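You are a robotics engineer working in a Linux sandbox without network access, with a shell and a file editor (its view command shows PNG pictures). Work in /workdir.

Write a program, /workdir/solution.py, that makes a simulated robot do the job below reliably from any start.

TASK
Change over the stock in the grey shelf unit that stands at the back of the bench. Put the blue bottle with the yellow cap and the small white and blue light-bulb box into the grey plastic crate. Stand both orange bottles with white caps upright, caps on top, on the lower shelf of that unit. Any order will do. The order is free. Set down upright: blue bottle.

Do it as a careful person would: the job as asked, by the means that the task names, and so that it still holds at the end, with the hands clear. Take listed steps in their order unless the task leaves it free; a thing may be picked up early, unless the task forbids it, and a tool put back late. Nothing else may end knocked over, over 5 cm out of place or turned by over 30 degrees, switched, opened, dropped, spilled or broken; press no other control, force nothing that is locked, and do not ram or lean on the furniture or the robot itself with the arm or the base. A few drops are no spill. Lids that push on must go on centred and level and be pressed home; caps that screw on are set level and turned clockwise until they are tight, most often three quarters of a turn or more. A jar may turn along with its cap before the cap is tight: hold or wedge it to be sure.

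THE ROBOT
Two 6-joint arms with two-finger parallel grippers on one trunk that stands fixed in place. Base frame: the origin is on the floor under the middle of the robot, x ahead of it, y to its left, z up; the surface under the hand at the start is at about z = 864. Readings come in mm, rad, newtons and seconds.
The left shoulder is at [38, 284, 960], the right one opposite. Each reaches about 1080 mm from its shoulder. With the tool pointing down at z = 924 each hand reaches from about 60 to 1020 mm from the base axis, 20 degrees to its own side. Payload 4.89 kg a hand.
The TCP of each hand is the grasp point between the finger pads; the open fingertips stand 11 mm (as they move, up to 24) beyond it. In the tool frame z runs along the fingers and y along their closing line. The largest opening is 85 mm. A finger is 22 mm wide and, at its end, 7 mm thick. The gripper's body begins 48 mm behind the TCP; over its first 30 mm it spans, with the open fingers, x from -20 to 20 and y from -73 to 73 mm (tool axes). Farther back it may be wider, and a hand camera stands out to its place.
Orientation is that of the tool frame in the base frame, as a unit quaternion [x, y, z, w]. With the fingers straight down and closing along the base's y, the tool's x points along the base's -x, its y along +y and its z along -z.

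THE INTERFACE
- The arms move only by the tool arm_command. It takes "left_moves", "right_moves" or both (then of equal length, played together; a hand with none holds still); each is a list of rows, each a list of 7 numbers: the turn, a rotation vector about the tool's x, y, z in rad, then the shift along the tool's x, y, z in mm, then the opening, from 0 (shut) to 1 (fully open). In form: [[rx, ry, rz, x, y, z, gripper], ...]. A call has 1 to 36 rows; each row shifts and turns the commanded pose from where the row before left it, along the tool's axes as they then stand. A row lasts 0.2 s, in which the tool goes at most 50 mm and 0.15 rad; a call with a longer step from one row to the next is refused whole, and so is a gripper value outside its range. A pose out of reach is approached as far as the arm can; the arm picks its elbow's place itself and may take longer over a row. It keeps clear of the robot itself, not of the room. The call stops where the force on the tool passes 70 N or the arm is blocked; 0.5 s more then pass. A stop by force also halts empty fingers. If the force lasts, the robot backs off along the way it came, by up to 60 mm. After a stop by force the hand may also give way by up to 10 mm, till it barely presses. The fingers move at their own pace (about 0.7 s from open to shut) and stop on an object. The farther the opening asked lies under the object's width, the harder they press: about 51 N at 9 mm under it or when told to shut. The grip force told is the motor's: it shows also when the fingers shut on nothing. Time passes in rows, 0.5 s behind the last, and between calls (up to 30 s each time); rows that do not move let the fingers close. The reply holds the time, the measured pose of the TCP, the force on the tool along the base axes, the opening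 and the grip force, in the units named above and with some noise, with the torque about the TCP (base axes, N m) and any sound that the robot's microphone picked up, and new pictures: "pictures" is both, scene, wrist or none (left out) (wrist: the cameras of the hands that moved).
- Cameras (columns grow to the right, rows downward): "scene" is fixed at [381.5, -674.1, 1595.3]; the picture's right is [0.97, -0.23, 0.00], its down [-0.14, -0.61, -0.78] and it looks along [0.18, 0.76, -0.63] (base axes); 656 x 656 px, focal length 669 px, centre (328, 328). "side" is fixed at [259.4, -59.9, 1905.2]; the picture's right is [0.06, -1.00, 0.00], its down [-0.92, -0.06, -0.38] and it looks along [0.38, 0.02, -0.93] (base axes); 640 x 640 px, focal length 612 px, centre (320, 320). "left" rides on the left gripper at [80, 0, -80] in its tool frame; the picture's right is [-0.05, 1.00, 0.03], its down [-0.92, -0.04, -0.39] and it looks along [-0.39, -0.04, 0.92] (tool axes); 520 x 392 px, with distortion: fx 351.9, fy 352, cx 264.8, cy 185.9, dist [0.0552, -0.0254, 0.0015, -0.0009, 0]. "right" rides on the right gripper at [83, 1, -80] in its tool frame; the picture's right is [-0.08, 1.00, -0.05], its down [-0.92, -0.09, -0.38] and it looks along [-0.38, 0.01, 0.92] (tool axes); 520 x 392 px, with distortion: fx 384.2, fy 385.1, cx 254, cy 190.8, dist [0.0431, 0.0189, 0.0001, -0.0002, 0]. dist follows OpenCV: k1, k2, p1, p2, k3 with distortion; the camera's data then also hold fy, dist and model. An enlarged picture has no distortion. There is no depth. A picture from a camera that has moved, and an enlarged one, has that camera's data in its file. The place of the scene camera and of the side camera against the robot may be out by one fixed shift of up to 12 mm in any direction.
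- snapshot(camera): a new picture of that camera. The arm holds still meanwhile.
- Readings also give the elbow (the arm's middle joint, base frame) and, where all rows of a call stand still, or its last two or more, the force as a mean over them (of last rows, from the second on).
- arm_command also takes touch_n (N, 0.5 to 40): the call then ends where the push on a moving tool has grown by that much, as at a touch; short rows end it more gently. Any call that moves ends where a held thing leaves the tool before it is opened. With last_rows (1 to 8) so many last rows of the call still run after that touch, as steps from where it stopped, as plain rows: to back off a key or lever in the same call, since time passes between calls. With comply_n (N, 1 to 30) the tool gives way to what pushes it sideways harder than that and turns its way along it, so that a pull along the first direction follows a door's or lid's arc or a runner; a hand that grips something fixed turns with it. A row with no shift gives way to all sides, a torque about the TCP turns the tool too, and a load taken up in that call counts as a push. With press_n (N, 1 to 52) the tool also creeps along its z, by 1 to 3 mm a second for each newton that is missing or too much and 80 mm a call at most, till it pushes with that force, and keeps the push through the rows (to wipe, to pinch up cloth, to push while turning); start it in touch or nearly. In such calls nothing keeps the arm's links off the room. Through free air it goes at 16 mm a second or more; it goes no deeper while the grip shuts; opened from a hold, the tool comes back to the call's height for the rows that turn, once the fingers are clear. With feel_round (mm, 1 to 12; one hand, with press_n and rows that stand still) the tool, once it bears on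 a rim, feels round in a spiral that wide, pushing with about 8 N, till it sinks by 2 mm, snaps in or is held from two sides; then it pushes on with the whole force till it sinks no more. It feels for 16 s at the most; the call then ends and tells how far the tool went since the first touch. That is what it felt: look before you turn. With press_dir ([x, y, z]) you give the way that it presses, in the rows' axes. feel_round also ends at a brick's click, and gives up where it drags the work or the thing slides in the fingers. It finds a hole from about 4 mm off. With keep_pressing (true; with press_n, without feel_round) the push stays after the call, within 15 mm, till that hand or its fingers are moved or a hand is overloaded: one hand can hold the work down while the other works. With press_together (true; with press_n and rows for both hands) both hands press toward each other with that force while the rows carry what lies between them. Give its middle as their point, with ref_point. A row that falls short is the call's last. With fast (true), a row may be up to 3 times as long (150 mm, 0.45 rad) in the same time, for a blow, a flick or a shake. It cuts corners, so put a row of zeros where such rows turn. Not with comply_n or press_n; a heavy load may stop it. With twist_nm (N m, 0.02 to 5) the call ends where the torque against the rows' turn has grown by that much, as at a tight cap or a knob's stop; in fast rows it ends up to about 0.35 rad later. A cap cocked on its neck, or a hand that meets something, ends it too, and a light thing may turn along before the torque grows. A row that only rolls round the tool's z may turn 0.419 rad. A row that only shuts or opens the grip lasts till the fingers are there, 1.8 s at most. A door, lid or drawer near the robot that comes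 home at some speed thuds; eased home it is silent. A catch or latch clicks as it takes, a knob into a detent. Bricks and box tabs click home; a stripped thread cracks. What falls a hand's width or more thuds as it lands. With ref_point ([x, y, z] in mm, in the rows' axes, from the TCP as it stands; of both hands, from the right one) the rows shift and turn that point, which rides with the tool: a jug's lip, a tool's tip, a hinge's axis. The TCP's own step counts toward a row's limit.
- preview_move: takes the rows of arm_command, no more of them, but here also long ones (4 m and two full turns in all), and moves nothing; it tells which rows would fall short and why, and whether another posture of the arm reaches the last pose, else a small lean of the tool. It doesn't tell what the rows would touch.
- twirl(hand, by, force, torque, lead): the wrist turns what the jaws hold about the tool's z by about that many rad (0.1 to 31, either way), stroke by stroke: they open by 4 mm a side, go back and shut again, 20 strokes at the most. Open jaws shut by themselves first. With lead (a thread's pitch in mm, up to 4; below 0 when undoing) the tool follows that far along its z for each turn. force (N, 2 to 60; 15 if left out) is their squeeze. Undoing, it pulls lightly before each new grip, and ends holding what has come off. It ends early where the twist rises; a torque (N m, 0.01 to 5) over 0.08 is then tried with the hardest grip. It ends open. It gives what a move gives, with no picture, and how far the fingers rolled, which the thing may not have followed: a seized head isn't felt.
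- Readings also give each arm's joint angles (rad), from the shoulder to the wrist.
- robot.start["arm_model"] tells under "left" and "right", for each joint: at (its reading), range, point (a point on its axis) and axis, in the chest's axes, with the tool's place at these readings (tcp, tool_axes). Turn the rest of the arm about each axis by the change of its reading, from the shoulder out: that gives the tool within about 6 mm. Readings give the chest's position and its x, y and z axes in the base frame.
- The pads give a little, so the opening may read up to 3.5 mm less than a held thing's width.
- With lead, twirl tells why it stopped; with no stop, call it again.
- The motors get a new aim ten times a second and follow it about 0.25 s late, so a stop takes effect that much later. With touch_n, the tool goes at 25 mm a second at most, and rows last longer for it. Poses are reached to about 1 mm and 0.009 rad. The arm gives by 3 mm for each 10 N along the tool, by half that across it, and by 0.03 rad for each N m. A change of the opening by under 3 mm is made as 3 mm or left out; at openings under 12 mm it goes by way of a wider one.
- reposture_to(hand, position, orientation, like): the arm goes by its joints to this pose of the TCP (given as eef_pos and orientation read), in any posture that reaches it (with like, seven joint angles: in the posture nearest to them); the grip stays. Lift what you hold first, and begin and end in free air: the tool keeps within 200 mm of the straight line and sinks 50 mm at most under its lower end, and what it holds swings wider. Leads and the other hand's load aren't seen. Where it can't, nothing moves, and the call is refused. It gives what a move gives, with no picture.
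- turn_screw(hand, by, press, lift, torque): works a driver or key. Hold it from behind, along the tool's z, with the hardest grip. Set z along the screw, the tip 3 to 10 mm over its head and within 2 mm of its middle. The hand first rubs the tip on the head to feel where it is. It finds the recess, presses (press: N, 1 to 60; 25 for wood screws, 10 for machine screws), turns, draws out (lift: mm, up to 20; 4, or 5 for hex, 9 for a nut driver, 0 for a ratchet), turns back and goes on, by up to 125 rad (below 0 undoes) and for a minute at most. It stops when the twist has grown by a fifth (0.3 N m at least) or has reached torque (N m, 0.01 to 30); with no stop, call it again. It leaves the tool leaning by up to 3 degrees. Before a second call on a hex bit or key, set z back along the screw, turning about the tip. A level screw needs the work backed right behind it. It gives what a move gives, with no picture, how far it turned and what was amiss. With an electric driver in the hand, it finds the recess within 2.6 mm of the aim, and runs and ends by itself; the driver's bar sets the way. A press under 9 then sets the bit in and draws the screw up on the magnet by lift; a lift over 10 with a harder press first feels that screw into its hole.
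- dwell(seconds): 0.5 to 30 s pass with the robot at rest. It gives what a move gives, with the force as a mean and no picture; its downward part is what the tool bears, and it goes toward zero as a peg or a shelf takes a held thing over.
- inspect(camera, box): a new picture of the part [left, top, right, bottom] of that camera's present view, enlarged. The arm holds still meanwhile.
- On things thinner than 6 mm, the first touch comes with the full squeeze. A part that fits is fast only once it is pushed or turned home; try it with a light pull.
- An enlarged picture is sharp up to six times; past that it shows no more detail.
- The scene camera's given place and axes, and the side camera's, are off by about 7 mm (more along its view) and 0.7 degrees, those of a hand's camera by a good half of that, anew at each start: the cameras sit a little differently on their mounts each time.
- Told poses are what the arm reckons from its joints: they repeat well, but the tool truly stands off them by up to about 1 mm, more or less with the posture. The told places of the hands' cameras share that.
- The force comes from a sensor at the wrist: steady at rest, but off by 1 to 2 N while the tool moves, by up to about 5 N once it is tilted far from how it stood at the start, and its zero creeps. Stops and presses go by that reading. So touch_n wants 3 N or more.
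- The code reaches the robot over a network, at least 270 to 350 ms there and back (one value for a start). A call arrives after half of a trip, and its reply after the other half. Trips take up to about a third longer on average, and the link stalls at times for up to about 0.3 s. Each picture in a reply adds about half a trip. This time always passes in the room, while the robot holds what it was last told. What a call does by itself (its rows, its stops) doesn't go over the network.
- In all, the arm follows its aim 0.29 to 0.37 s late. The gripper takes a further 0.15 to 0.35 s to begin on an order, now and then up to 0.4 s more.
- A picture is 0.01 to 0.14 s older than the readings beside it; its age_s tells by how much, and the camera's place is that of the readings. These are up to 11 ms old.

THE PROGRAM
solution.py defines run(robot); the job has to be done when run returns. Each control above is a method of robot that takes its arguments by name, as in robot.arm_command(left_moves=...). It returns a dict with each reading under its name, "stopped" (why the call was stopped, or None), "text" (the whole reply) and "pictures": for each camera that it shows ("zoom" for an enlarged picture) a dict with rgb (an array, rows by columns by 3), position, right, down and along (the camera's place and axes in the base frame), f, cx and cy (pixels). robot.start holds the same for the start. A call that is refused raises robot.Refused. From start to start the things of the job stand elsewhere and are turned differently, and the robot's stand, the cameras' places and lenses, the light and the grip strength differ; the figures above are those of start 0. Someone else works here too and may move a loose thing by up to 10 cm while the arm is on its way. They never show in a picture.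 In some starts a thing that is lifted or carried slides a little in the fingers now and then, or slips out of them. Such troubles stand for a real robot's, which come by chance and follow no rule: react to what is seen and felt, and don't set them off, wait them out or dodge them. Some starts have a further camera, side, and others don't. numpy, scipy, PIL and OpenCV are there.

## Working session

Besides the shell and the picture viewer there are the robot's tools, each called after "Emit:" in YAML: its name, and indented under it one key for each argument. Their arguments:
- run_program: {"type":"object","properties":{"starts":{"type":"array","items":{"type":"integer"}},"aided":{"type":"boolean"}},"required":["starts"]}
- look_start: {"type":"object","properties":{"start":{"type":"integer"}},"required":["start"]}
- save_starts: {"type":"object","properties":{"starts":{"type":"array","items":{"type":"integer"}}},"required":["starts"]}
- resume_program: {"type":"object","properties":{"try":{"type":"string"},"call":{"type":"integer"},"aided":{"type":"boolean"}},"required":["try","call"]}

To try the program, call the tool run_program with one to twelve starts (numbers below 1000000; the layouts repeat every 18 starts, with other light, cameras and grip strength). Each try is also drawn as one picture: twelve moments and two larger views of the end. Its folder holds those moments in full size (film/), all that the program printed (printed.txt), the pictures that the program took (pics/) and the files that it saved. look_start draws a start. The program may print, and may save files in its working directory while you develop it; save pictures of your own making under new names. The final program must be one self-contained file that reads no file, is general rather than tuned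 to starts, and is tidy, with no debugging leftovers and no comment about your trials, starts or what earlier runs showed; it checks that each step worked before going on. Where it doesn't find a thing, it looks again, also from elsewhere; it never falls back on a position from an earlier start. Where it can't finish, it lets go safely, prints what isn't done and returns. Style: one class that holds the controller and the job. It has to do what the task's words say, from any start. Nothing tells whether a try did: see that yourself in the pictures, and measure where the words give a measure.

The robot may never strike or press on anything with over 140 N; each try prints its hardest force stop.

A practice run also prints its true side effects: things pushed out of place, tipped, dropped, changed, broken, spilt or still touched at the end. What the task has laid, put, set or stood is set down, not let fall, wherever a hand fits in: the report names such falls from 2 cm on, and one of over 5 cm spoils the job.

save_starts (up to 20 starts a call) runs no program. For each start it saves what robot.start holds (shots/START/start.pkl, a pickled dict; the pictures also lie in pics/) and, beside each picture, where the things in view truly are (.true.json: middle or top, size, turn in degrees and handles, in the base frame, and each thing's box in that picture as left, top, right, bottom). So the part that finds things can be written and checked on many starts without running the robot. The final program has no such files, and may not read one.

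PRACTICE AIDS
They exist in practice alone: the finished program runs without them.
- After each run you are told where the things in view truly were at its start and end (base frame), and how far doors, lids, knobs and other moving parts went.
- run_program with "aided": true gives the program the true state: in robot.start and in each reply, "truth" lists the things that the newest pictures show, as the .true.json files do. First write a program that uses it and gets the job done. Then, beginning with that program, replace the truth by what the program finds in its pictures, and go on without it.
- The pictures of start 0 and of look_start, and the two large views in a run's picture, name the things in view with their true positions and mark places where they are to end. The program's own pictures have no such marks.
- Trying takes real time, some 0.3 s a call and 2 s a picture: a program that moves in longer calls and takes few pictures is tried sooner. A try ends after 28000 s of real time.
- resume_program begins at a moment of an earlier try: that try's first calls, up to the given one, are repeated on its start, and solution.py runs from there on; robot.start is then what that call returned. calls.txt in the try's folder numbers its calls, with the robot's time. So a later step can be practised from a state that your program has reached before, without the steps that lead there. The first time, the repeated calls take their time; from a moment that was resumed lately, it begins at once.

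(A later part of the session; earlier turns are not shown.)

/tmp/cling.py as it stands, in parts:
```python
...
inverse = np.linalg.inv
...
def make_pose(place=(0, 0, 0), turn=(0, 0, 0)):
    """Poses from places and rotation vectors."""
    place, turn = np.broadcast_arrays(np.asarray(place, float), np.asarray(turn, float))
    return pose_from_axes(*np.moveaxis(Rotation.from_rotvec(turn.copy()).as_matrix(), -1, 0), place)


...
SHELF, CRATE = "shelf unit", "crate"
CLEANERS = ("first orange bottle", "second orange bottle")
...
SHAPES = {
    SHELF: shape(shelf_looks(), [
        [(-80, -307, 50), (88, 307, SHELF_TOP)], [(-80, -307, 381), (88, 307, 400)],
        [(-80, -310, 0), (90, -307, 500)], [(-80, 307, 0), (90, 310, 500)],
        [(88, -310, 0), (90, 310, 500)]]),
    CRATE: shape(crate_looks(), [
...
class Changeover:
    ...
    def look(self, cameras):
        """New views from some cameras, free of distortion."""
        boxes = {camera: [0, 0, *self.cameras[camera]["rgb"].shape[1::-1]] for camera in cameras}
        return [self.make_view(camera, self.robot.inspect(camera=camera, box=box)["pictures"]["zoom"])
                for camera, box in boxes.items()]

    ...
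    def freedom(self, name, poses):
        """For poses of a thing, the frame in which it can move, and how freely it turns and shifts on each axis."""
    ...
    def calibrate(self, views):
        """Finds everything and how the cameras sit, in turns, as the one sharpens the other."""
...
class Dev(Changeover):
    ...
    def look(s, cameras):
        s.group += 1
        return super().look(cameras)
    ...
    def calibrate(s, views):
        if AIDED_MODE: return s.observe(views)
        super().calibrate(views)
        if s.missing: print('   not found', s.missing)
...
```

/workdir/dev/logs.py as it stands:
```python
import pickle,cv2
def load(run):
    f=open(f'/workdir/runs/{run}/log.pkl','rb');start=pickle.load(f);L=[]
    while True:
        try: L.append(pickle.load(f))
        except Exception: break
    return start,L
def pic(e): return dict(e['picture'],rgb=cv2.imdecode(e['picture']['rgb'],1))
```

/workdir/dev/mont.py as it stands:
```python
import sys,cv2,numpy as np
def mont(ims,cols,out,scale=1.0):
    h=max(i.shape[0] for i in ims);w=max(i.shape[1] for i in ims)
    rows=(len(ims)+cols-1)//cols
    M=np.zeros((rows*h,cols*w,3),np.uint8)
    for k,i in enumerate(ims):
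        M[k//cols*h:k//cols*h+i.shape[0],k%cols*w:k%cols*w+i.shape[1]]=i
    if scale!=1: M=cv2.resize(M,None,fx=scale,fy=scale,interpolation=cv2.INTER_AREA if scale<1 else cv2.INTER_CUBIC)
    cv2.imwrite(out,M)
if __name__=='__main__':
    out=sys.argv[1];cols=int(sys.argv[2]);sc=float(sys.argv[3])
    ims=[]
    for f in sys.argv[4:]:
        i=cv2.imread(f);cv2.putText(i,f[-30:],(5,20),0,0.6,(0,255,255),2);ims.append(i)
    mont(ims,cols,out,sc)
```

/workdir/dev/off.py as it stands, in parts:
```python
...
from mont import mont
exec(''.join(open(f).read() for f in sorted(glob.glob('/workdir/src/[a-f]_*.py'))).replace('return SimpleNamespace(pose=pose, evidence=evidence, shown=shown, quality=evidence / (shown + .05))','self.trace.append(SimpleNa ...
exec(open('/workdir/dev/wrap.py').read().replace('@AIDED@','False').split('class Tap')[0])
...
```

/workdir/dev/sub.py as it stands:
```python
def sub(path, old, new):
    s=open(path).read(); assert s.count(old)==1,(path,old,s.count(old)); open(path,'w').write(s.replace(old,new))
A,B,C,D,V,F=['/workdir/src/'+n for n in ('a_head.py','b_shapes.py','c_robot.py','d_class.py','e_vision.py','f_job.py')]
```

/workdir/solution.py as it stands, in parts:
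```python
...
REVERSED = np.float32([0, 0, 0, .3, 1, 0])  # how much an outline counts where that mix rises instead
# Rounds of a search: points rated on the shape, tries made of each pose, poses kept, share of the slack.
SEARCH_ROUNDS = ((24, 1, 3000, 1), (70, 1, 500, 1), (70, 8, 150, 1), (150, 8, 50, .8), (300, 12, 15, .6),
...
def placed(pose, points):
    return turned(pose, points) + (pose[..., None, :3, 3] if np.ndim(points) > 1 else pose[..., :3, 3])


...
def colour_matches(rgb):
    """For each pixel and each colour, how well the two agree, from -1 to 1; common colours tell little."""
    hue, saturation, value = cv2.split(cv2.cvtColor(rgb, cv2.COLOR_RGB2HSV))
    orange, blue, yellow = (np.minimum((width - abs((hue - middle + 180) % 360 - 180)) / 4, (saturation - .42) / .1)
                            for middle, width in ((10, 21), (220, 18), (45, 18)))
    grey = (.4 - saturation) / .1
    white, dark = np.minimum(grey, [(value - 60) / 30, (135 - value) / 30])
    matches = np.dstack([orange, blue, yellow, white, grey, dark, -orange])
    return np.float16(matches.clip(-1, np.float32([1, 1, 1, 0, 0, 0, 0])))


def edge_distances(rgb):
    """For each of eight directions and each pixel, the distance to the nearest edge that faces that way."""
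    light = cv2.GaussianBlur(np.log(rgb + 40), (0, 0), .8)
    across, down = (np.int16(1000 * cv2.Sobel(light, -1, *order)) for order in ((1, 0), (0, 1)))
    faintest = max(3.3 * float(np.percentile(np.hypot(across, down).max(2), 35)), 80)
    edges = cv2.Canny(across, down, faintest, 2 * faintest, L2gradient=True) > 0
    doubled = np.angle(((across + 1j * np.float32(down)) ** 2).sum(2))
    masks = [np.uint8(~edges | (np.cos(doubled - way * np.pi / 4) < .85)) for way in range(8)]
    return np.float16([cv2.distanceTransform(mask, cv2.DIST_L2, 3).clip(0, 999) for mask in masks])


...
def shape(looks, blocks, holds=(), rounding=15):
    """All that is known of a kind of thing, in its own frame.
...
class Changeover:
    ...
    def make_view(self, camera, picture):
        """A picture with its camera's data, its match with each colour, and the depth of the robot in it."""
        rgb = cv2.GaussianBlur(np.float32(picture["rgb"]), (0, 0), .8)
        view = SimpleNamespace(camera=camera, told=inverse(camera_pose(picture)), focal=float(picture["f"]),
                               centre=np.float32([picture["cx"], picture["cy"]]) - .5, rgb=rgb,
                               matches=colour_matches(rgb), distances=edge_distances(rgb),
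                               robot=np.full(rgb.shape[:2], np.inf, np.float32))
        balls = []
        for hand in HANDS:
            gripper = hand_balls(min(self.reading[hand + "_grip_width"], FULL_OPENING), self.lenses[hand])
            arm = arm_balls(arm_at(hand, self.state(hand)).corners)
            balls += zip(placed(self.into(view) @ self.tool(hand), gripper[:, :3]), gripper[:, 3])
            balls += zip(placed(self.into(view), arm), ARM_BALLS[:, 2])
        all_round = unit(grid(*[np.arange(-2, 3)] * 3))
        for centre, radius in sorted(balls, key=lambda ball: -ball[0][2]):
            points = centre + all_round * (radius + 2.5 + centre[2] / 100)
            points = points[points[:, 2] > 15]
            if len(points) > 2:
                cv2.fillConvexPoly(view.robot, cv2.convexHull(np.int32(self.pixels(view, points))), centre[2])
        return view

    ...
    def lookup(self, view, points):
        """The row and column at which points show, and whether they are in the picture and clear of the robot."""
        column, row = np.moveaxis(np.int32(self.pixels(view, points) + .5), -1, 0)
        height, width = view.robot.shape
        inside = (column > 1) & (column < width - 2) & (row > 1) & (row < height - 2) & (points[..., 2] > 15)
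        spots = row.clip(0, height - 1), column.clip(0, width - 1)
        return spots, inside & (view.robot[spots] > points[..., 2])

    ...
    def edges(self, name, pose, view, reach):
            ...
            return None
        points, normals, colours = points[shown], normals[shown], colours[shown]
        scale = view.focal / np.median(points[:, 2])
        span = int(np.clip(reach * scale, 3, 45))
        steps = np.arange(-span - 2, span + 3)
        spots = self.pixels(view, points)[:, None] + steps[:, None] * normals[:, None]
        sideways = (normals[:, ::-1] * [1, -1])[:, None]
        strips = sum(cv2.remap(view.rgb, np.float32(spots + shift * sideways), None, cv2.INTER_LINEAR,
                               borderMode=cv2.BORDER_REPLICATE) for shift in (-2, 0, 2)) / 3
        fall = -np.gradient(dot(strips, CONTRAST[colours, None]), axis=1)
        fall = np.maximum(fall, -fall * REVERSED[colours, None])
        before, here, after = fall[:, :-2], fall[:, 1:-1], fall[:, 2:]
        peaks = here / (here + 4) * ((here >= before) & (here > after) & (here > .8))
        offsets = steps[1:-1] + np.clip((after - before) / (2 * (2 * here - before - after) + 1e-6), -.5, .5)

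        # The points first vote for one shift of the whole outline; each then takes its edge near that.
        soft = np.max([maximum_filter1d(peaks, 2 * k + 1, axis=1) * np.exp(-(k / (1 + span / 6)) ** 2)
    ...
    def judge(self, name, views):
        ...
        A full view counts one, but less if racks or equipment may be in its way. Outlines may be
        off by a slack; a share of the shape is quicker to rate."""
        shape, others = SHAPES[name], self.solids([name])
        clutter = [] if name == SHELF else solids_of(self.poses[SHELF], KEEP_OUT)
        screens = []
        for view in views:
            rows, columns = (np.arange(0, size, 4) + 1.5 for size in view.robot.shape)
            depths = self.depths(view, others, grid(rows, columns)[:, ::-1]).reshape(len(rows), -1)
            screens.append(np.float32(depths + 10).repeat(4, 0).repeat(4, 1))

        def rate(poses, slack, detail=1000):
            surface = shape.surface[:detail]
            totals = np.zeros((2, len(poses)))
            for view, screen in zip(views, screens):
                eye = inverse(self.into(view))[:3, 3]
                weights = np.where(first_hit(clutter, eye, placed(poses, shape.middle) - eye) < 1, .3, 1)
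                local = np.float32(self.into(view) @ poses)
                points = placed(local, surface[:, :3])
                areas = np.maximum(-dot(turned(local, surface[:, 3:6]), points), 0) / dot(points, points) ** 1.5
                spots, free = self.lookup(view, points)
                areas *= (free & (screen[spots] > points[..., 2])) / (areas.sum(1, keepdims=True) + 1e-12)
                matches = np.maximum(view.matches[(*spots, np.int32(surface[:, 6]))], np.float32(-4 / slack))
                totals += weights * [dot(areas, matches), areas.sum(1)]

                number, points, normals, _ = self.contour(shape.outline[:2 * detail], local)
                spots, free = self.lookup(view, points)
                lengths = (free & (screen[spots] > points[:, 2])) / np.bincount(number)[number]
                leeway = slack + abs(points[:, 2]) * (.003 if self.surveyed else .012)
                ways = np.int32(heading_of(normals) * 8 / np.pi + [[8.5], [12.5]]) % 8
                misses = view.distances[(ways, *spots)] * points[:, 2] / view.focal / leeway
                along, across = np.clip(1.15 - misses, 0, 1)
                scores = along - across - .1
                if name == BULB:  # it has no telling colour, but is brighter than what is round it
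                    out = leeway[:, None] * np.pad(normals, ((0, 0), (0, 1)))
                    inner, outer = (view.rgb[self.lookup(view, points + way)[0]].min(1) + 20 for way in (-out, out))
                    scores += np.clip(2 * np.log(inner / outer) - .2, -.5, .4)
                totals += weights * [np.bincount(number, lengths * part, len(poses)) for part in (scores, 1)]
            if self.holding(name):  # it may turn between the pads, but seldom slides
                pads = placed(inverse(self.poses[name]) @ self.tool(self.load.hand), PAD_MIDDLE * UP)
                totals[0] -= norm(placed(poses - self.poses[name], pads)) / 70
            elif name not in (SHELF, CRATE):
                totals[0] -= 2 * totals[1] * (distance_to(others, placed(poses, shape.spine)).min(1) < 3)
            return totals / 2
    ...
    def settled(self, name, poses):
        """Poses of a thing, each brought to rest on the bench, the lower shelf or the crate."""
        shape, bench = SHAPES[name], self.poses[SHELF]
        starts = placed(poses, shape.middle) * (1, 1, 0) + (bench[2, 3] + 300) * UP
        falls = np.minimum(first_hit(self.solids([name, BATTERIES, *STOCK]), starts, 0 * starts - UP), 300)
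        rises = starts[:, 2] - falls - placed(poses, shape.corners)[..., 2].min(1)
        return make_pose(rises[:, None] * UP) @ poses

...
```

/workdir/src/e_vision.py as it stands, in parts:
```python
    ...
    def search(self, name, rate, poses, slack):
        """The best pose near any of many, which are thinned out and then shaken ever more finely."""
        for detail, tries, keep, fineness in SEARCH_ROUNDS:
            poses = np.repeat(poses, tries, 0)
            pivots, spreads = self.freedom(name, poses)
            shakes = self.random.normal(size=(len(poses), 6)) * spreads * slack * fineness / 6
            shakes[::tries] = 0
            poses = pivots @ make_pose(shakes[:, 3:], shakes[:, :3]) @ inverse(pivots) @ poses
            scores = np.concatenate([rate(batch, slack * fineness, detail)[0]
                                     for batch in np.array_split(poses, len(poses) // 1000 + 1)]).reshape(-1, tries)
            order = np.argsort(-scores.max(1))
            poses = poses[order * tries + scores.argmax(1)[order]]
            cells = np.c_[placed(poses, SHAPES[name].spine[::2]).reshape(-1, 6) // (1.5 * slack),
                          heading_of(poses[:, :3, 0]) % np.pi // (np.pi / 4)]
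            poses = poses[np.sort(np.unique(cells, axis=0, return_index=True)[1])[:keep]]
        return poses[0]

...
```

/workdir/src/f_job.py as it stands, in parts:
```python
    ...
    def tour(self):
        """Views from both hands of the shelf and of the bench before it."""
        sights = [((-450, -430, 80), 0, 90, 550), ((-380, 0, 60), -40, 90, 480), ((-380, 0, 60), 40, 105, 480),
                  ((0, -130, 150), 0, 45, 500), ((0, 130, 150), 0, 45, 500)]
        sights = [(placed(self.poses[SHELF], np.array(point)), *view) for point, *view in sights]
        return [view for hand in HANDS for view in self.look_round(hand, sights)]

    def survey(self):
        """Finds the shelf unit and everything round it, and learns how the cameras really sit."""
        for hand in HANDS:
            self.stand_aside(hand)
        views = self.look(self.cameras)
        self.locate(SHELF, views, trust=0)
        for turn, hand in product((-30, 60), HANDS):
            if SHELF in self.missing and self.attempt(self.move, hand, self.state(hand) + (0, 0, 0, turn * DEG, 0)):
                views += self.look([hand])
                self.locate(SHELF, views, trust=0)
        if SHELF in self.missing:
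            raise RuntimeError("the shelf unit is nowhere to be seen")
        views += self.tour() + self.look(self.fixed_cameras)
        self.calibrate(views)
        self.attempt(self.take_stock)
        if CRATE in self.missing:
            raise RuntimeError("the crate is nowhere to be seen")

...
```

```bash
cd /workdir && cp solution.py old/final_v4.py && cp -r src old/src_v4 && python3 - <<'E'
exec(open('/workdir/dev/sub.py').read())
sub(A,'''# Rounds of a search''','''# A view keeps its maps as small integers: so many to a grey level, to a full colour match and to a pixel.
PER_LEVEL, PER_MATCH, PER_PIXEL = np.float32([256, 127, 3])
# Rounds of a search''')
sub(A,'''"""For each pixel and each colour, how well the two agree, from -1 to 1; common colours tell little."""''',
      '''"""For each pixel and each colour, how well the two agree or disagree; common colours tell little."""''')
sub(A,'''    return np.float16(matches.clip(-1, np.float32([1, 1, 1, 0, 0, 0, 0])))''',
      '''    return np.int8(PER_MATCH * matches.clip(-1, np.float32([1, 1, 1, 0, 0, 0, 0]), out=matches))''')
sub(A,'''    doubled = np.angle(((across + 1j * np.float32(down)) ** 2).sum(2))
''','''    doubled = np.angle(sum((np.float32(a) + 1j * np.float32(d)) ** 2 for a, d in zip(across.T, down.T))).T
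''')
sub(A,'''    return np.float16([cv2.distanceTransform(mask, cv2.DIST_L2, 3).clip(0, 999) for mask in masks])''',
      '''    return np.array([cv2.convertScaleAbs(PER_PIXEL * cv2.distanceTransform(mask, cv2.DIST_L2, 3)) for mask in masks])''')
sub(V,'''                               centre=np.float32([picture["cx"], picture["cy"]]) - .5, rgb=rgb,
''','''                               centre=np.float32([picture["cx"], picture["cy"]]) - .5, rgb=np.uint16(PER_LEVEL * rgb),
''')
sub(V,'''robot=np.full(rgb.shape[:2], np.inf, np.float32))''','''robot=np.full(rgb.shape[:2], np.iinfo(np.uint16).max, np.uint16))''')
sub(V,'''                               borderMode=cv2.BORDER_REPLICATE) for shift in (-2, 0, 2)) / 3''',
      '''                               borderMode=cv2.BORDER_REPLICATE) / PER_LEVEL for shift in (-2, 0, 2)) / 3''')
sub(V,'''screens.append(np.float32(depths + 10).repeat(4, 0).repeat(4, 1))''','''screens.append(np.uint16(np.minimum(depths + 10, 1e4)).repeat(4, 0).repeat(4, 1))''')
sub(V,'''                matches = np.maximum(view.matches[(*spots, np.int32(surface[:, 6]))], np.float32(-4 / slack))
''','''                matches = np.maximum(view.matches[(*spots, np.int32(surface[:, 6]))] / PER_MATCH, -4 / slack)
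''')
sub(V,'''view.distances[(ways, *spots)] * points[:, 2] / view.focal / leeway''','''view.distances[(ways, *spots)] / PER_PIXEL * points[:, 2] / view.focal / leeway''')
sub(V,'''                    inner, outer = (view.rgb[self.lookup(view, points + way)[0]].min(1) + 20 for way in (-out, out))
''','''                    inner, outer = (view.rgb[self.lookup(view, points + way)[0]].min(1) / PER_LEVEL + 20
                                    for way in (-out, out))
''')
sub(V,'''placed(poses, shape.corners)[..., 2].min(1)
''','''poses[:, 2, 3] - (poses[:, 2, :3] @ shape.corners.T).min(1)
''')
E
python3 dev/mem.py; sed -n 1,30p dev/t_obs.py | cut -c1-220; cat dev/par.sh
```

```text
imports (88, 88)
['scene', 'right', 'left', 'side']
views (229, 248)
shelf (260, 275) 2
  shelf  (264, 275) 6  crate (238, 275) 10  first  (259, 317) 14  second (253, 317) 19  blue b (253, 317) 21  light- (253, 317) 27  batter (253, 317) 31  shelf  (263, 317) 36  crate (263, 317) 36  first  (263, 317) 36  second (263, 317) 36  blue b (263, 317) 36  light- (263, 317) 36  batter (263, 317) 36  shelf  (263, 317) 41  crate (263, 317) 42  first  (263, 317) 44  second (263, 317) 47  blue b (263, 317) 47  light- (263, 317) 53  batter (263, 317) 53
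shelf unit [ 947.1   47.9 1113.6] False
crate [505.9  11.4 919.1] False
first orange bottle [529.  -35.6 898.4] False
second orange bottle [ 463.7 -276.1  978.3] False
blue bottle [ 928.7  173.9 1040.8] False
light-bulb box [904.7  -1.3 990.9] False
battery box [ 418.  -387.7  883.1] False
exec(open('/workdir/dev/off.py').read())
import itertools
C=pickle.load(open('/workdir/dev/cal.pkl','rb'))
drop=sys.argv[1].split(',');stats=[];last={}
class X(Changeover):
    def locate(s,n,views,*k):
        s.trace=[];super().locate(n,views,*k);s.traces[n]=s.trace
for run in sys.argv[2:] or RUNS:
    st,L=load(run);J=X(SimpleNamespace(start=st));J.traces={};t=time.time()
    J.mounts,J.poses=C[run];J.missing=set();J.surveyed=True;lastgrip=None
    for g,E in itertools.groupby([e for e in L if e['surveyed']],lambda e:e['group']):
        E=list(E);T={}
        for e in E: T.update(e['truth'])
        e=E[0];J.reading=e['reading'];ld=e['load']
        if J.load and not (ld and ld['name']==J.load.name):
            J.poses[J.load.name]=J.settled(J.load.name,(e['poses'][J.load.name]@inverse(lastgrip)@J.load.grip)[None])[0];J.load=None
        if ld and not J.load: J.load=SimpleNamespace(**ld)
        if ld:
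            J.poses[ld['name']]=J.tool(ld['hand'])@J.load.grip
            lastgrip=inverse(J.tool(ld['hand']))@T.get(ld['name'],e['poses'][ld['name']])
        V=[view_of(J,e) for e in E if e['camera'] not in drop]
        pickle.dump((J.poses,J.load,J.missing),open(f'/tmp/st/{run}_{g}_{drop[0]}.pkl','wb'))
        J.observe(V)
        for e in E: T.update(true_poses(e['raw'],e['poses']))
        for n in T:
            if n==SHELF: continue
            held=J.holding(n);tr=J.traces[n];d=diff(n,T[n],J.poses[n])
            near=V[0].camera in HANDS and distance_to(solids_of(T[n],SHAPES[n].blocks),J.tool(V[0].camera)[:3,3])<8
            if n==BULB and (held or near): d[3:]=0
            stats.append((run,g,n,held,near,d,[(f.evidence,f.quality) for f in tr]))
#!/bin/bash
# par.sh "command" first last
cd /workdir; $1 $(seq $2 2 $3) > /tmp/a.txt 2>&1 & $1 $(seq $(($2+1)) 2 $3) > /tmp/b.txt 2>&1; wait; cat /tmp/a.txt /tmp/b.txt > /tmp/all.txt
echo "$(grep -c . /tmp/all.txt) cases, $(grep -c '!!!' /tmp/all.txt) bad"; grep '!!!\|Error' /tmp/all.txt
```

```bash
cd /workdir && python3 - <<'E'
exec(open('/workdir/dev/sub.py').read())
sub(V,'''            poses = np.repeat(poses, tries, 0)
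            pivots, spreads = self.freedom(name, poses)
            shakes = self.random.normal(size=(len(poses), 6)) * spreads * slack * fineness / 6
            shakes[::tries] = 0
            poses = pivots @ make_pose(shakes[:, 3:], shakes[:, :3]) @ inverse(pivots) @ poses
''','''            if tries > 1:
                poses = np.repeat(poses, tries, 0)
                pivots, spreads = self.freedom(name, poses)
                shakes = self.random.normal(size=(len(poses), 6)) * spreads * slack * fineness / 6
                shakes[::tries] = 0
                poses = pivots @ make_pose(shakes[:, 3:], shakes[:, :3]) @ inverse(pivots) @ poses
''')
sub(F,'''        views += self.tour() + self.look(self.fixed_cameras)
        self.calibrate(views)
''','''        self.calibrate(views + self.tour() + self.look(self.fixed_cameras))
''')
E
python3 dev/mem.py | sed -n 3,5p | cut -c1-600; time dev/par.sh "python3 dev/t_cal.py 1" 7000 7013
```

```text
views (230, 247)
shelf (226, 260) 2
  shelf  (230, 264) 5  crate (240, 264) 9  first  (242, 264) 13  second (242, 264) 18  blue b (242, 264) 20  light- (242, 264) 25  batter (242, 264) 30  shelf  (230, 264) 34  crate (230, 264) 34  first  (230, 264) 34  second (230, 264) 35  blue b (230, 264) 35  light- (230, 264) 35  batter (230, 264) 35  shelf  (231, 265) 40  crate (231, 265) 40  first  (231, 265) 43  second (231, 265) 45  blue b (231, 265) 46  light- (231, 265) 51  batter (231, 265) 51
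14 cases, 1 bad
!!! 7006 109- first 8 |1 11 2 22 2 2 2 |1 11 2 21 2 2 2 |1 11 2 21 2 2 2  q 23 67 42 47 59 51 76 41s
real	5m20.706s
user	10m22.447s
sys	0m0.587s
```

```bash
cd /workdir && sed 's#/workdir/src/#/workdir/old/src_v4/#' dev/off.py > /tmp/off_old.py && sed 's#/workdir/dev/off.py#/tmp/off_old.py#' dev/t_cal.py > /tmp/t_cal_old.py && (python3 /tmp/t_cal_old.py 1 7006 & python3 - <<'E'
exec(open('/workdir/dev/off.py').read())
f=[f for f in sorted(glob.glob('/workdir/dev/surveys/*.pkl')) if f.endswith('109.pkl')][0];print(f)
st,E,T,M=pickle.load(open(f,'rb'))
for n in (CRATE,CLEANERS[1]):
    print(n,'reference',placed(T[n],SHAPES[n].middle),'per view',sorted({tuple(placed(e['truth'][n],SHAPES[n].middle).round().tolist()) for e in E if n in e.get('truth',{})}))
E
wait); cat dev/mk_surveys.py | cut -c1-250
```

```text
/workdir/dev/surveys/009_start109.pkl
crate reference [544. 242. 910.] per view [(537.0, 252.0, 910.0)]
second orange bottle reference [507.4 226.5 889. ] per view [(507.0, 247.0, 889.0)]
!!! 7006 109- first 9 |2 11 2 21 2 2 2 |2 11 2 21 2 2 2 |2 11 2 21 2 2 2  q 25 68 42 47 59 51 76 47s
"""collect the survey views of every logged run, with true poses and mounts fitted to them"""
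exec(open('/workdir/dev/off.py').read())
from fake import layout
os.makedirs('/workdir/dev/surveys',exist_ok=True);M={}
for p in sorted(glob.glob('/workdir/runs/*/log.pkl')):
    run=p.split('/')[-2];out=f'/workdir/dev/surveys/{run}.pkl'
    if run<'009': continue
    if not os.path.exists(out):
        st,L=load(run);E=[e for e in L if e['group']<=10]
        if len(E)<11: continue
        J=job(st);T=layout(int(run.split('start')[1])%18);V=[view_of(J,e) for e in E]
        J.poses=dict(T);J.surveyed=True;fr=J.freedom;J.freedom=lambda n,P:(fr(n,P)[0],fr(n,P)[1]*.02)
        J.fit(dict(T),V,(30,25,20,14,10,7,5,4),list(J.cameras))
        pickle.dump((st,E,T,J.mounts),open(out,'wb'))
    for c,m in pickle.load(open(out,'rb'))[3].items(): M.setdefault(c in HANDS,[]).append(np.r_[turn_of(m)/DEG,m[:3,3]])
np.set_printoptions(precision=2)
for k,v in M.items(): print(k,len(v),np.sqrt(np.mean(np.square(v),0)),np.abs(v).max(0))
```

Emit:
run_program:
  starts: [935,942,943,944,945,946,947,948,949,950,951,952]

```text
start 935: the program ran to its end; ended at 431 s after 253 calls; force stops 0; side effects: none; picture: runs/059_start935/film.png
truly, at the start (base frame, mm): bathroom cleaner bottle middle [527.0, -36.0, 899.0], turned -65.0 degrees; lower display shelf top [946.0, 47.0, 935.0], turned -90.0 degrees; boxed bulb middle [904.0, -2.0, 992.0], turned -117.0 degrees; tote top [506.0, 12.0, 877.0], turned 25.0 degrees; toilet gel bottle middle [928.0, 174.0, 1029.0], turned -143.0 degrees; bathroom cleaner bottle middle [464.0, -276.0, 978.0], turned -99.0 degrees; bathroom cleaner cap middle [464.0, -276.0, 1079.0], turned -99.0 degrees; battery box middle [417.0, -387.0, 885.0], turned -90.0 degrees; grey tote middle [506.0, 12.0, 920.0], turned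 25.0 degrees; bathroom cleaner cap middle [620.0, 7.0, 899.0], turned -65.0 degrees; print key middle [783.0, -404.0, 966.0], slid to -0.0 (shut 0.0, open 2.0); clear key middle [784.0, -459.0, 966.0], slid to -0.0 (shut 0.0, open 2.0)
truly, at the end (base frame, mm): bathroom cleaner bottle middle [924.0, -196.0, 1048.0], turned -129.0 degrees; lower display shelf top [946.0, 47.0, 935.0], turned -90.0 degrees; boxed bulb middle [588.0, 11.0, 934.0]; tote top [506.0, 12.0, 877.0], turned 25.0 degrees; toilet gel bottle middle [413.0, -30.0, 971.0], turned 112.0 degrees; bathroom cleaner bottle middle [942.0, 28.0, 1048.0], turned -151.0 degrees; clear key middle [784.0, -459.0, 966.0], slid to -0.0 (shut 0.0, open 2.0); hand soap box middle [726.0, 799.0, 1350.0], turned -87.0 degrees; print key middle [783.0, -404.0, 966.0], slid to -0.0 (shut 0.0, open 2.0); battery box middle [417.0, -387.0, 885.0], turned -90.0 degrees; price labeller middle [833.0, -494.0, 972.0], turned -90.0 degrees; kitchen scale middle [672.0, -815.0, 874.0], turned -90.0 degrees
truly, parts that move: print key slides from 0 (shut) to 2 (open) mm: -0 at the start, -0 to -0 on the way, -0 at the end; clear key slides from 0 (shut) to 2 (open) mm: -0 at the start, -0 to -0 on the way, -0 at the end; labeller roll lid turns from 0 (shut) to 105 (open) degrees: -0 at the start, -0 to -0 on the way, -0 at the end; left bench drawer slides from 0 (shut) to 330 (open) mm: 0 at the start, 0 to 0 on the way, 0 at the end
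The stock is changed over.

start 942: the program ran to its end; ended at 471 s after 254 calls; force stops 0; side effects: none; picture: runs/059_start942/film.png
truly, at the start (base frame, mm): bathroom cleaner bottle middle [601.0, 37.0, 888.0], turned -101.0 degrees; lower display shelf top [908.0, 50.0, 923.0], turned -90.0 degrees; boxed bulb middle [915.0, 44.0, 981.0], turned -5.0 degrees; tote top [611.0, 88.0, 865.0], turned -11.0 degrees; toilet gel bottle middle [957.0, 190.0, 1017.0], turned -37.0 degrees; bathroom cleaner bottle middle [604.0, -198.0, 966.0], turned 104.0 degrees; bathroom cleaner cap middle [604.0, -198.0, 1068.0], turned 104.0 degrees
truly, at the end (base frame, mm): bathroom cleaner bottle middle [884.0, -146.0, 1036.0], turned -114.0 degrees; lower display shelf top [908.0, 50.0, 923.0], turned -90.0 degrees; boxed bulb middle [682.0, 74.0, 923.0]; tote top [611.0, 88.0, 865.0], turned -11.0 degrees; toilet gel bottle middle [507.0, 71.0, 959.0], turned -97.0 degrees; bathroom cleaner bottle middle [883.0, 71.0, 1036.0], turned 104.0 degrees; white basket middle [727.0, 867.0, 1348.0], turned -91.0 degrees; clear key middle [746.0, -456.0, 955.0], slid to -0.0 (shut 0.0, open 2.0); print key middle [746.0, -401.0, 955.0], slid to -0.0 (shut 0.0, open 2.0); battery box middle [432.0, -432.0, 873.0], turned -90.0 degrees; price labeller middle [795.0, -491.0, 961.0], turned -90.0 degrees; labeller roll lid middle [833.0, -431.0, 959.0], turned to -0.0 degrees (shut 0.0, open 105.0); kitchen scale middle [635.0, -812.0, 862.0], turned -90.0 degrees
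truly, parts that move: clear key slides from 0 (shut) to 2 (open) mm: -0 at the start, -0 to -0 on the way, -0 at the end; print key slides from 0 (shut) to 2 (open) mm: -0 at the start, -0 to -0 on the way, -0 at the end; labeller roll lid turns from 0 (shut) to 105 (open) degrees: -0 at the start, -0 to -0 on the way, -0 at the end; left bench drawer slides from 0 (shut) to 330 (open) mm: 0 at the start, 0 to 0 on the way, 0 at the end
The stock is changed over.

start 943: the program ran to its end; ended at 462 s after 253 calls; force stops 0; side effects: none; picture: runs/059_start943/film.png
truly, at the start (base frame, mm): bathroom cleaner bottle middle [562.0, 29.0, 888.0], turned -178.0 degrees; lower display shelf top [935.0, 162.0, 924.0], turned -92.0 degrees; boxed bulb middle [970.0, 113.0, 981.0], turned -144.0 degrees; tote top [614.0, 31.0, 866.0], turned -88.0 degrees; toilet gel bottle middle [889.0, 224.0, 1018.0], turned 10.0 degrees; bathroom cleaner bottle middle [467.0, -233.0, 967.0], turned -107.0 degrees; bathroom cleaner cap middle [467.0, -233.0, 1068.0], turned -107.0 degrees; bathroom cleaner cap middle [565.0, -72.0, 888.0], turned -178.0 degrees; toilet gel cap middle [889.0, 224.0, 1118.0], turned 10.0 degrees; battery box middle [615.0, -259.0, 874.0], turned -92.0 degrees; grey tote middle [614.0, 31.0, 909.0], turned -88.0 degrees; print key middle [756.0, -283.0, 955.0], slid to -0.0 (shut 0.0, open 2.0)
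truly, at the end (base frame, mm): bathroom cleaner bottle middle [900.0, -73.0, 1037.0], turned -133.0 degrees; lower display shelf top [935.0, 162.0, 924.0], turned -92.0 degrees; boxed bulb middle [612.0, 103.0, 923.0]; tote top [614.0, 31.0, 866.0], turned -88.0 degrees; toilet gel bottle middle [652.0, -68.0, 960.0], turned -4.0 degrees; bathroom cleaner bottle middle [910.0, 142.0, 1037.0], turned -106.0 degrees; kitchen scale middle [646.0, -648.0, 863.0], turned -77.0 degrees
truly, parts that move: print key slides from 0 (shut) to 2 (open) mm: -0 at the start, -0 to -0 on the way, -0 at the end; kitchen scale tare button slides from 0 (shut) to 2 (open) mm: -0 at the start, -0 to -0 on the way, -0 at the end; clear key slides from 0 (shut) to 2 (open) mm: -0 at the start, -0 to -0 on the way, -0 at the end; labeller roll lid turns from 0 (shut) to 105 (open) degrees: -0 at the start, -0 to -0 on the way, -0 at the end; left bench drawer slides from 0 (shut) to 330 (open) mm: 0 at the start, 0 to 0 on the way, 0 at the end
The stock is changed over.

start 944: the program ran to its end; ended at 538 s after 300 calls; force stops 0; side effects: none; picture: runs/059_start944/film.png
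truly, at the start (base frame, mm): bathroom cleaner bottle middle [586.0, 121.0, 885.0], turned 153.0 degrees; lower display shelf top [1022.0, -113.0, 920.0], turned -97.0 degrees; boxed bulb middle [970.0, -376.0, 978.0], turned -29.0 degrees; tote top [632.0, 98.0, 862.0], turned -117.0 degrees; toilet gel bottle middle [1050.0, -136.0, 1014.0], turned 139.0 degrees; bathroom cleaner bottle middle [513.0, -264.0, 963.0], turned -169.0 degrees; bathroom cleaner cap middle [513.0, -264.0, 1065.0], turned -169.0 degrees; bathroom cleaner cap middle [540.0, 31.0, 885.0], turned 153.0 degrees; grey tote middle [632.0, 98.0, 905.0], turned -117.0 degrees
truly, at the end (base frame, mm): bathroom cleaner bottle middle [1025.0, 87.0, 1033.0], turned -113.0 degrees; lower display shelf top [1022.0, -113.0, 920.0], turned -97.0 degrees; boxed bulb middle [626.0, 18.0, 920.0]; tote top [633.0, 98.0, 862.0], turned -117.0 degrees; toilet gel bottle middle [605.0, 196.0, 956.0], turned -129.0 degrees; bathroom cleaner bottle middle [1015.0, -133.0, 1033.0], turned -154.0 degrees; battery box middle [590.0, -494.0, 870.0], turned -97.0 degrees; clear key middle [798.0, -595.0, 952.0], slid to -0.0 (shut 0.0, open 2.0); print key middle [804.0, -540.0, 952.0], slid to -0.0 (shut 0.0, open 2.0); toilet gel cap middle [605.0, 196.0, 1057.0], turned -125.0 degrees; price labeller middle [842.0, -635.0, 958.0], turned -97.0 degrees; labeller roll lid middle [887.0, -580.0, 956.0], turned to -0.0 degrees (shut 0.0, open 105.0)
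truly, parts that move: print key slides from 0 (shut) to 2 (open) mm: -0 at the start, -0 to -0 on the way, -0 at the end; clear key slides from 0 (shut) to 2 (open) mm: -0 at the start, -0 to -0 on the way, -0 at the end; labeller roll lid turns from 0 (shut) to 105 (open) degrees: -0 at the start, -0 to -0 on the way, -0 at the end; left bench drawer slides from 0 (shut) to 330 (open) mm: 0 at the start, 0 to 0 on the way, 0 at the end; order carton left flap turns from -90 (shut) to 60 (open) degrees: 7 at the start, 7 to 7 on the way, 7 at the end
carry: stopped in row 16 (right hand): the held thing left the tool; the commanded pose is now the measured one
carry: the blue bottle is not in the hand
pick: the light-bulb box is not where it was
The stock is changed over.

start 945: the program ran to its end; ended at 439 s after 255 calls; force stops 0; side effects: none; picture: runs/059_start945/film.png
truly, at the start (base frame, mm): bathroom cleaner bottle middle [541.0, 123.0, 896.0], turned -129.0 degrees; lower display shelf top [969.0, 179.0, 932.0], turned -87.0 degrees; boxed bulb middle [990.0, 26.0, 989.0], turned -111.0 degrees; tote top [574.0, 163.0, 874.0], turned -39.0 degrees; toilet gel bottle middle [962.0, 158.0, 1026.0], turned 48.0 degrees; bathroom cleaner bottle middle [614.0, -182.0, 975.0], turned 82.0 degrees; bathroom cleaner cap middle [614.0, -182.0, 1076.0], turned 82.0 degrees; bathroom cleaner cap middle [620.0, 59.0, 896.0], turned -129.0 degrees; battery box middle [515.0, -324.0, 882.0], turned -87.0 degrees; grey tote middle [574.0, 163.0, 917.0], turned -39.0 degrees
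truly, at the end (base frame, mm): bathroom cleaner bottle middle [932.0, 375.0, 1045.0], turned -102.0 degrees; lower display shelf top [969.0, 179.0, 932.0], turned -87.0 degrees; boxed bulb middle [653.0, 143.0, 931.0]; tote top [574.0, 163.0, 874.0], turned -39.0 degrees; toilet gel bottle middle [473.0, 155.0, 968.0], turned -57.0 degrees; bathroom cleaner bottle middle [975.0, -1.0, 1045.0], turned 80.0 degrees; kitchen scale middle [735.0, -695.0, 871.0], turned -87.0 degrees; battery box middle [515.0, -324.0, 882.0], turned -87.0 degrees
truly, parts that move: print key slides from 0 (shut) to 2 (open) mm: -0 at the start, -0 to -0 on the way, -0 at the end; clear key slides from 0 (shut) to 2 (open) mm: -0 at the start, -0 to -0 on the way, -0 at the end; labeller roll lid turns from 0 (shut) to 105 (open) degrees: -0 at the start, -0 to -0 on the way, -0 at the end; left bench drawer slides from 0 (shut) to 330 (open) mm: 0 at the start, 0 to 0 on the way, 0 at the end
The stock is changed over.

start 946: the program ran to its end; ended at 472 s after 259 calls; force stops 0; side effects: none; picture: runs/059_start946/film.png
truly, at the start (base frame, mm): bathroom cleaner bottle middle [649.0, 64.0, 888.0], turned -100.0 degrees; boxed bulb middle [975.0, 125.0, 981.0], turned -104.0 degrees; tote top [658.0, 115.0, 865.0], turned -10.0 degrees; toilet gel bottle middle [990.0, 231.0, 1017.0], turned -164.0 degrees; bathroom cleaner bottle middle [629.0, -211.0, 966.0], turned -82.0 degrees; bathroom cleaner cap middle [629.0, -211.0, 1068.0], turned -82.0 degrees; battery box middle [388.0, -307.0, 873.0], turned -92.0 degrees; grey tote middle [658.0, 115.0, 908.0], turned -10.0 degrees; bathroom cleaner cap middle [749.0, 46.0, 888.0], turned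 -100.0 degrees
truly, at the end (base frame, mm): bathroom cleaner bottle middle [953.0, -76.0, 1036.0], turned -101.0 degrees; lower display shelf top [981.0, 103.0, 923.0], turned -92.0 degrees; boxed bulb middle [708.0, 107.0, 923.0]; tote top [658.0, 115.0, 865.0], turned -10.0 degrees; toilet gel bottle middle [565.0, 168.0, 959.0], turned -132.0 degrees; bathroom cleaner bottle middle [959.0, 125.0, 1036.0], turned -136.0 degrees; kitchen scale middle [672.0, -747.0, 862.0], turned -92.0 degrees; clear key middle [798.0, -396.0, 955.0], slid to -0.0 (shut 0.0, open 2.0)
truly, parts that move: print key slides from 0 (shut) to 2 (open) mm: -0 at the start, -0 to -0 on the way, -0 at the end; clear key slides from 0 (shut) to 2 (open) mm: -0 at the start, -0 to -0 on the way, -0 at the end; labeller roll lid turns from 0 (shut) to 105 (open) degrees: -0 at the start, -0 to -0 on the way, -0 at the end; left bench drawer slides from 0 (shut) to 330 (open) mm: 0 at the start, 0 to 0 on the way, 0 at the end; order carton front flap turns from -90 (shut) to 60 (open) degrees: 6 at the start, 6 to 6 on the way, 6 at the end; order carton left flap turns from -90 (shut) to 60 (open) degrees: 7 at the start, 7 to 7 on the way, 7 at the end
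The stock is changed over.

start 947: the program ran to its end; ended at 500 s after 291 calls; force stops 0; side effects: none; picture: runs/059_start947/film.png
truly, at the start (base frame, mm): bathroom cleaner bottle middle [673.0, 277.0, 903.0], turned 56.0 degrees; lower display shelf top [966.0, 211.0, 938.0], turned -83.0 degrees; boxed bulb middle [958.0, 109.0, 995.0], turned 46.0 degrees; tote top [644.0, 234.0, 880.0], turned 146.0 degrees; toilet gel bottle middle [948.0, 408.0, 1032.0], turned 177.0 degrees; bathroom cleaner bottle middle [540.0, -227.0, 981.0], turned -21.0 degrees; bathroom cleaner cap middle [540.0, -227.0, 1082.0], turned -21.0 degrees; bathroom cleaner cap middle [589.0, 334.0, 903.0], turned 56.0 degrees; grey tote middle [644.0, 234.0, 923.0], turned 146.0 degrees
truly, at the end (base frame, mm): bathroom cleaner bottle middle [925.0, 329.0, 1051.0], turned -87.0 degrees; lower display shelf top [966.0, 211.0, 938.0], turned -83.0 degrees; boxed bulb middle [707.0, 192.0, 937.0]; tote top [644.0, 234.0, 880.0], turned 146.0 degrees; toilet gel bottle middle [522.0, 232.0, 974.0], turned -171.0 degrees; bathroom cleaner bottle middle [989.0, -27.0, 1051.0], turned -29.0 degrees; battery box middle [562.0, -456.0, 888.0], turned -83.0 degrees; hand soap box middle [640.0, 917.0, 1353.0], turned -84.0 degrees
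truly, parts that move: print key slides from 0 (shut) to 2 (open) mm: -0 at the start, -0 to -0 on the way, -0 at the end; clear key slides from 0 (shut) to 2 (open) mm: -0 at the start, -0 to -0 on the way, -0 at the end; labeller roll lid turns from 0 (shut) to 105 (open) degrees: -0 at the start, -0 to -0 on the way, -0 at the end; left bench drawer slides from 0 (shut) to 330 (open) mm: 0 at the start, 0 to 0 on the way, 0 at the end
carry: stopped in row 5 (left hand): the held thing left the tool; the commanded pose is now the measured one
carry: the blue bottle is not in the hand
The stock is changed over.

start 948: the program ran to its end; ended at 485 s after 290 calls; force stops 0; side effects: none; picture: runs/059_start948/film.png
truly, at the start (base frame, mm): bathroom cleaner bottle middle [451.0, 716.0, 899.0], turned -73.0 degrees; lower display shelf top [643.0, 992.0, 934.0], turned -43.0 degrees; boxed bulb middle [765.0, 866.0, 992.0], turned 180.0 degrees; tote top [436.0, 766.0, 876.0], turned 17.0 degrees; toilet gel bottle middle [705.0, 1017.0, 1028.0], turned -57.0 degrees; bathroom cleaner bottle middle [603.0, 402.0, 977.0], turned -40.0 degrees; bathroom cleaner cap middle [603.0, 402.0, 1079.0], turned -40.0 degrees; grey tote middle [436.0, 766.0, 919.0], turned 17.0 degrees; bathroom cleaner cap middle [548.0, 746.0, 899.0], turned -73.0 degrees; battery box middle [711.0, 434.0, 884.0], turned -43.0 degrees
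truly, at the end (base frame, mm): bathroom cleaner bottle middle [511.0, 1081.0, 1047.0], turned -70.0 degrees; lower display shelf top [643.0, 992.0, 934.0], turned -43.0 degrees; boxed bulb middle [506.0, 788.0, 934.0]; tote top [436.0, 766.0, 876.0], turned 17.0 degrees; toilet gel bottle middle [328.0, 768.0, 970.0], turned -84.0 degrees; bathroom cleaner bottle middle [798.0, 839.0, 1047.0], turned 16.0 degrees; toilet gel cap middle [328.0, 768.0, 1071.0], turned -84.0 degrees; bathroom cleaner cap middle [511.0, 1081.0, 1149.0], turned -64.0 degrees
truly, parts that move: print key slides from 0 (shut) to 2 (open) mm: -0 at the start, -0 to -0 on the way, -0 at the end; left bench drawer slides from 0 (shut) to 330 (open) mm: 0 at the start, 0 to 0 on the way, 0 at the end; labeller roll lid turns from 0 (shut) to 105 (open) degrees: -0 at the start, -0 to -0 on the way, -0 at the end; clear key slides from 0 (shut) to 2 (open) mm: -0 at the start, -0 to -0 on the way, -0 at the end
carry: stopped in row 10 (left hand): the held thing left the tool; the commanded pose is now the measured one
carry: the blue bottle is not in the hand
The stock is changed over.

start 949: the program ran to its end; ended at 451 s after 255 calls; force stops 0; side effects: none; picture: runs/059_start949/film.png
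truly, at the start (base frame, mm): bathroom cleaner bottle middle [513.0, 71.0, 895.0], turned 126.0 degrees; lower display shelf top [968.0, 94.0, 930.0], turned -88.0 degrees; boxed bulb middle [967.0, 13.0, 987.0], turned 79.0 degrees; tote top [543.0, 29.0, 872.0], turned -144.0 degrees; toilet gel bottle middle [919.0, 172.0, 1024.0], turned 7.0 degrees; bathroom cleaner bottle middle [641.0, -397.0, 973.0], turned 94.0 degrees; bathroom cleaner cap middle [641.0, -397.0, 1074.0], turned 94.0 degrees; grey tote middle [543.0, 29.0, 915.0], turned -144.0 degrees; bathroom cleaner cap middle [431.0, 11.0, 895.0], turned 126.0 degrees; toilet gel cap middle [919.0, 172.0, 1125.0], turned 7.0 degrees
truly, at the end (base frame, mm): bathroom cleaner bottle middle [943.0, 206.0, 1043.0], turned -114.0 degrees; lower display shelf top [968.0, 94.0, 930.0], turned -88.0 degrees; boxed bulb middle [444.0, -2.0, 929.0]; tote top [543.0, 29.0, 872.0], turned -144.0 degrees; toilet gel bottle middle [645.0, 17.0, 966.0], turned 38.0 degrees; bathroom cleaner bottle middle [952.0, -148.0, 1043.0], turned -33.0 degrees; battery box middle [510.0, -480.0, 880.0], turned -88.0 degrees; clear key middle [821.0, -417.0, 962.0], slid to -0.0 (shut 0.0, open 2.0)
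truly, parts that move: print key slides from 0 (shut) to 2 (open) mm: -0 at the start, -0 to -0 on the way, -0 at the end; clear key slides from 0 (shut) to 2 (open) mm: -0 at the start, -0 to -0 on the way, -0 at the end; labeller roll lid turns from 0 (shut) to 105 (open) degrees: -0 at the start, -0 to -0 on the way, -0 at the end; left bench drawer slides from 0 (shut) to 330 (open) mm: 0 at the start, 0 to 0 on the way, 0 at the end
The stock is changed over.

start 950: the program ran to its end; ended at 469 s after 259 calls; force stops 0; side effects: none; picture: runs/059_start950/film.png
truly, at the start (base frame, mm): bathroom cleaner bottle middle [446.0, 175.0, 898.0], turned 172.0 degrees; lower display shelf top [967.0, 122.0, 934.0], turned -90.0 degrees; boxed bulb middle [968.0, -110.0, 991.0], turned -138.0 degrees; tote top [498.0, 168.0, 876.0], turned -98.0 degrees; toilet gel bottle middle [955.0, 122.0, 1028.0], turned 3.0 degrees; bathroom cleaner bottle middle [645.0, -144.0, 977.0], turned 151.0 degrees; bathroom cleaner cap middle [645.0, -144.0, 1078.0], turned 151.0 degrees; grey tote middle [498.0, 168.0, 919.0], turned -98.0 degrees; bathroom cleaner cap middle [432.0, 75.0, 898.0], turned 172.0 degrees; battery box middle [484.0, -268.0, 884.0], turned -90.0 degrees; toilet gel cap middle [955.0, 122.0, 1129.0], turned 3.0 degrees
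truly, at the end (base frame, mm): bathroom cleaner bottle middle [941.0, 313.0, 1047.0], turned -118.0 degrees; lower display shelf top [967.0, 122.0, 934.0], turned -90.0 degrees; boxed bulb middle [488.0, 95.0, 933.0]; tote top [498.0, 168.0, 876.0], turned -98.0 degrees; toilet gel bottle middle [547.0, 262.0, 970.0], turned -12.0 degrees; bathroom cleaner bottle middle [961.0, -34.0, 1047.0], turned 130.0 degrees
truly, parts that move: print key slides from 0 (shut) to 2 (open) mm: -0 at the start, -0 to -0 on the way, -0 at the end; labeller roll lid turns from 0 (shut) to 105 (open) degrees: -0 at the start, -0 to -0 on the way, -0 at the end; left bench drawer slides from 0 (shut) to 330 (open) mm: 0 at the start, 0 to 0 on the way, 0 at the end; clear key slides from 0 (shut) to 2 (open) mm: -0 at the start, -0 to -0 on the way, -0 at the end
The stock is changed over.

start 951: the program ran to its end; ended at 451 s after 256 calls; force stops 0; side effects: none; picture: runs/059_start951/film.png
truly, at the start (base frame, mm): bathroom cleaner bottle middle [594.0, 69.0, 898.0], turned -136.0 degrees; boxed bulb middle [930.0, -27.0, 991.0], turned -52.0 degrees; tote top [632.0, 105.0, 876.0], turned -46.0 degrees; toilet gel bottle middle [936.0, 165.0, 1028.0], turned 126.0 degrees; bathroom cleaner bottle middle [481.0, -286.0, 977.0], turned -169.0 degrees; bathroom cleaner cap middle [481.0, -286.0, 1078.0], turned -169.0 degrees
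truly, at the end (base frame, mm): bathroom cleaner bottle middle [903.0, -244.0, 1047.0], turned -119.0 degrees; lower display shelf top [950.0, -27.0, 934.0], turned -96.0 degrees; boxed bulb middle [683.0, 51.0, 933.0]; tote top [632.0, 105.0, 876.0], turned -46.0 degrees; toilet gel bottle middle [535.0, 152.0, 970.0], turned 51.0 degrees; bathroom cleaner bottle middle [934.0, 54.0, 1047.0], turned -154.0 degrees; white basket middle [863.0, 805.0, 1359.0], turned -97.0 degrees
truly, parts that move: clear key slides from 0 (shut) to 2 (open) mm: -0 at the start, -0 to -0 on the way, -0 at the end; print key slides from 0 (shut) to 2 (open) mm: -0 at the start, -0 to -0 on the way, -0 at the end; labeller roll lid turns from 0 (shut) to 105 (open) degrees: -0 at the start, -0 to -0 on the way, -0 at the end; left bench drawer slides from 0 (shut) to 330 (open) mm: 0 at the start, 0 to 0 on the way, 0 at the end
The stock is changed over.

start 952: the program ran to its end; ended at 475 s after 258 calls; force stops 0; side effects: none; picture: runs/059_start952/film.png
truly, at the start (base frame, mm): bathroom cleaner bottle middle [465.0, 316.0, 889.0], turned 60.0 degrees; lower display shelf top [851.0, 225.0, 924.0], turned -87.0 degrees; boxed bulb middle [896.0, 90.0, 982.0], turned -101.0 degrees; tote top [439.0, 271.0, 866.0], turned 150.0 degrees; toilet gel bottle middle [855.0, 226.0, 1018.0], turned 145.0 degrees; bathroom cleaner bottle middle [533.0, -411.0, 967.0], turned -137.0 degrees; bathroom cleaner cap middle [533.0, -411.0, 1069.0], turned -137.0 degrees; print key middle [709.0, -233.0, 956.0], slid to -0.0 (shut 0.0, open 2.0); grey tote middle [439.0, 271.0, 909.0], turned 150.0 degrees; clear key middle [712.0, -288.0, 956.0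], slid to -0.0 (shut 0.0, open 2.0); bathroom cleaner cap middle [377.0, 367.0, 889.0], turned 60.0 degrees; labeller roll lid middle [797.0, -259.0, 960.0], turned to -0.0 degrees (shut 0.0, open 105.0)
truly, at the end (base frame, mm): bathroom cleaner bottle middle [839.0, 423.0, 1037.0], turned -94.0 degrees; lower display shelf top [851.0, 225.0, 924.0], turned -87.0 degrees; boxed bulb middle [504.0, 233.0, 924.0]; tote top [439.0, 271.0, 866.0], turned 150.0 degrees; toilet gel bottle middle [352.0, 323.0, 960.0], turned -125.0 degrees; bathroom cleaner bottle middle [858.0, 25.0, 1037.0], turned -93.0 degrees; kitchen scale tare button middle [534.0, -708.0, 873.0], slid to -0.0 (shut 0.0, open 2.0); kitchen scale middle [617.0, -649.0, 863.0], turned -87.0 degrees; battery box middle [405.0, -428.0, 874.0], turned -87.0 degrees; clear key middle [712.0, -288.0, 956.0], slid to -0.0 (shut 0.0, open 2.0)
truly, parts that move: print key slides from 0 (shut) to 2 (open) mm: -0 at the start, -0 to -0 on the way, -0 at the end; clear key slides from 0 (shut) to 2 (open) mm: -0 at the start, -0 to -0 on the way, -0 at the end; labeller roll lid turns from 0 (shut) to 105 (open) degrees: -0 at the start, -0 to -0 on the way, -0 at the end; left bench drawer slides from 0 (shut) to 330 (open) mm: 0 at the start, 0 to 0 on the way, 0 at the end; kitchen scale tare button slides from 0 (shut) to 2 (open) mm: -0 at the start, -0 to -0 on the way, -0 at the end
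The stock is changed over.
```

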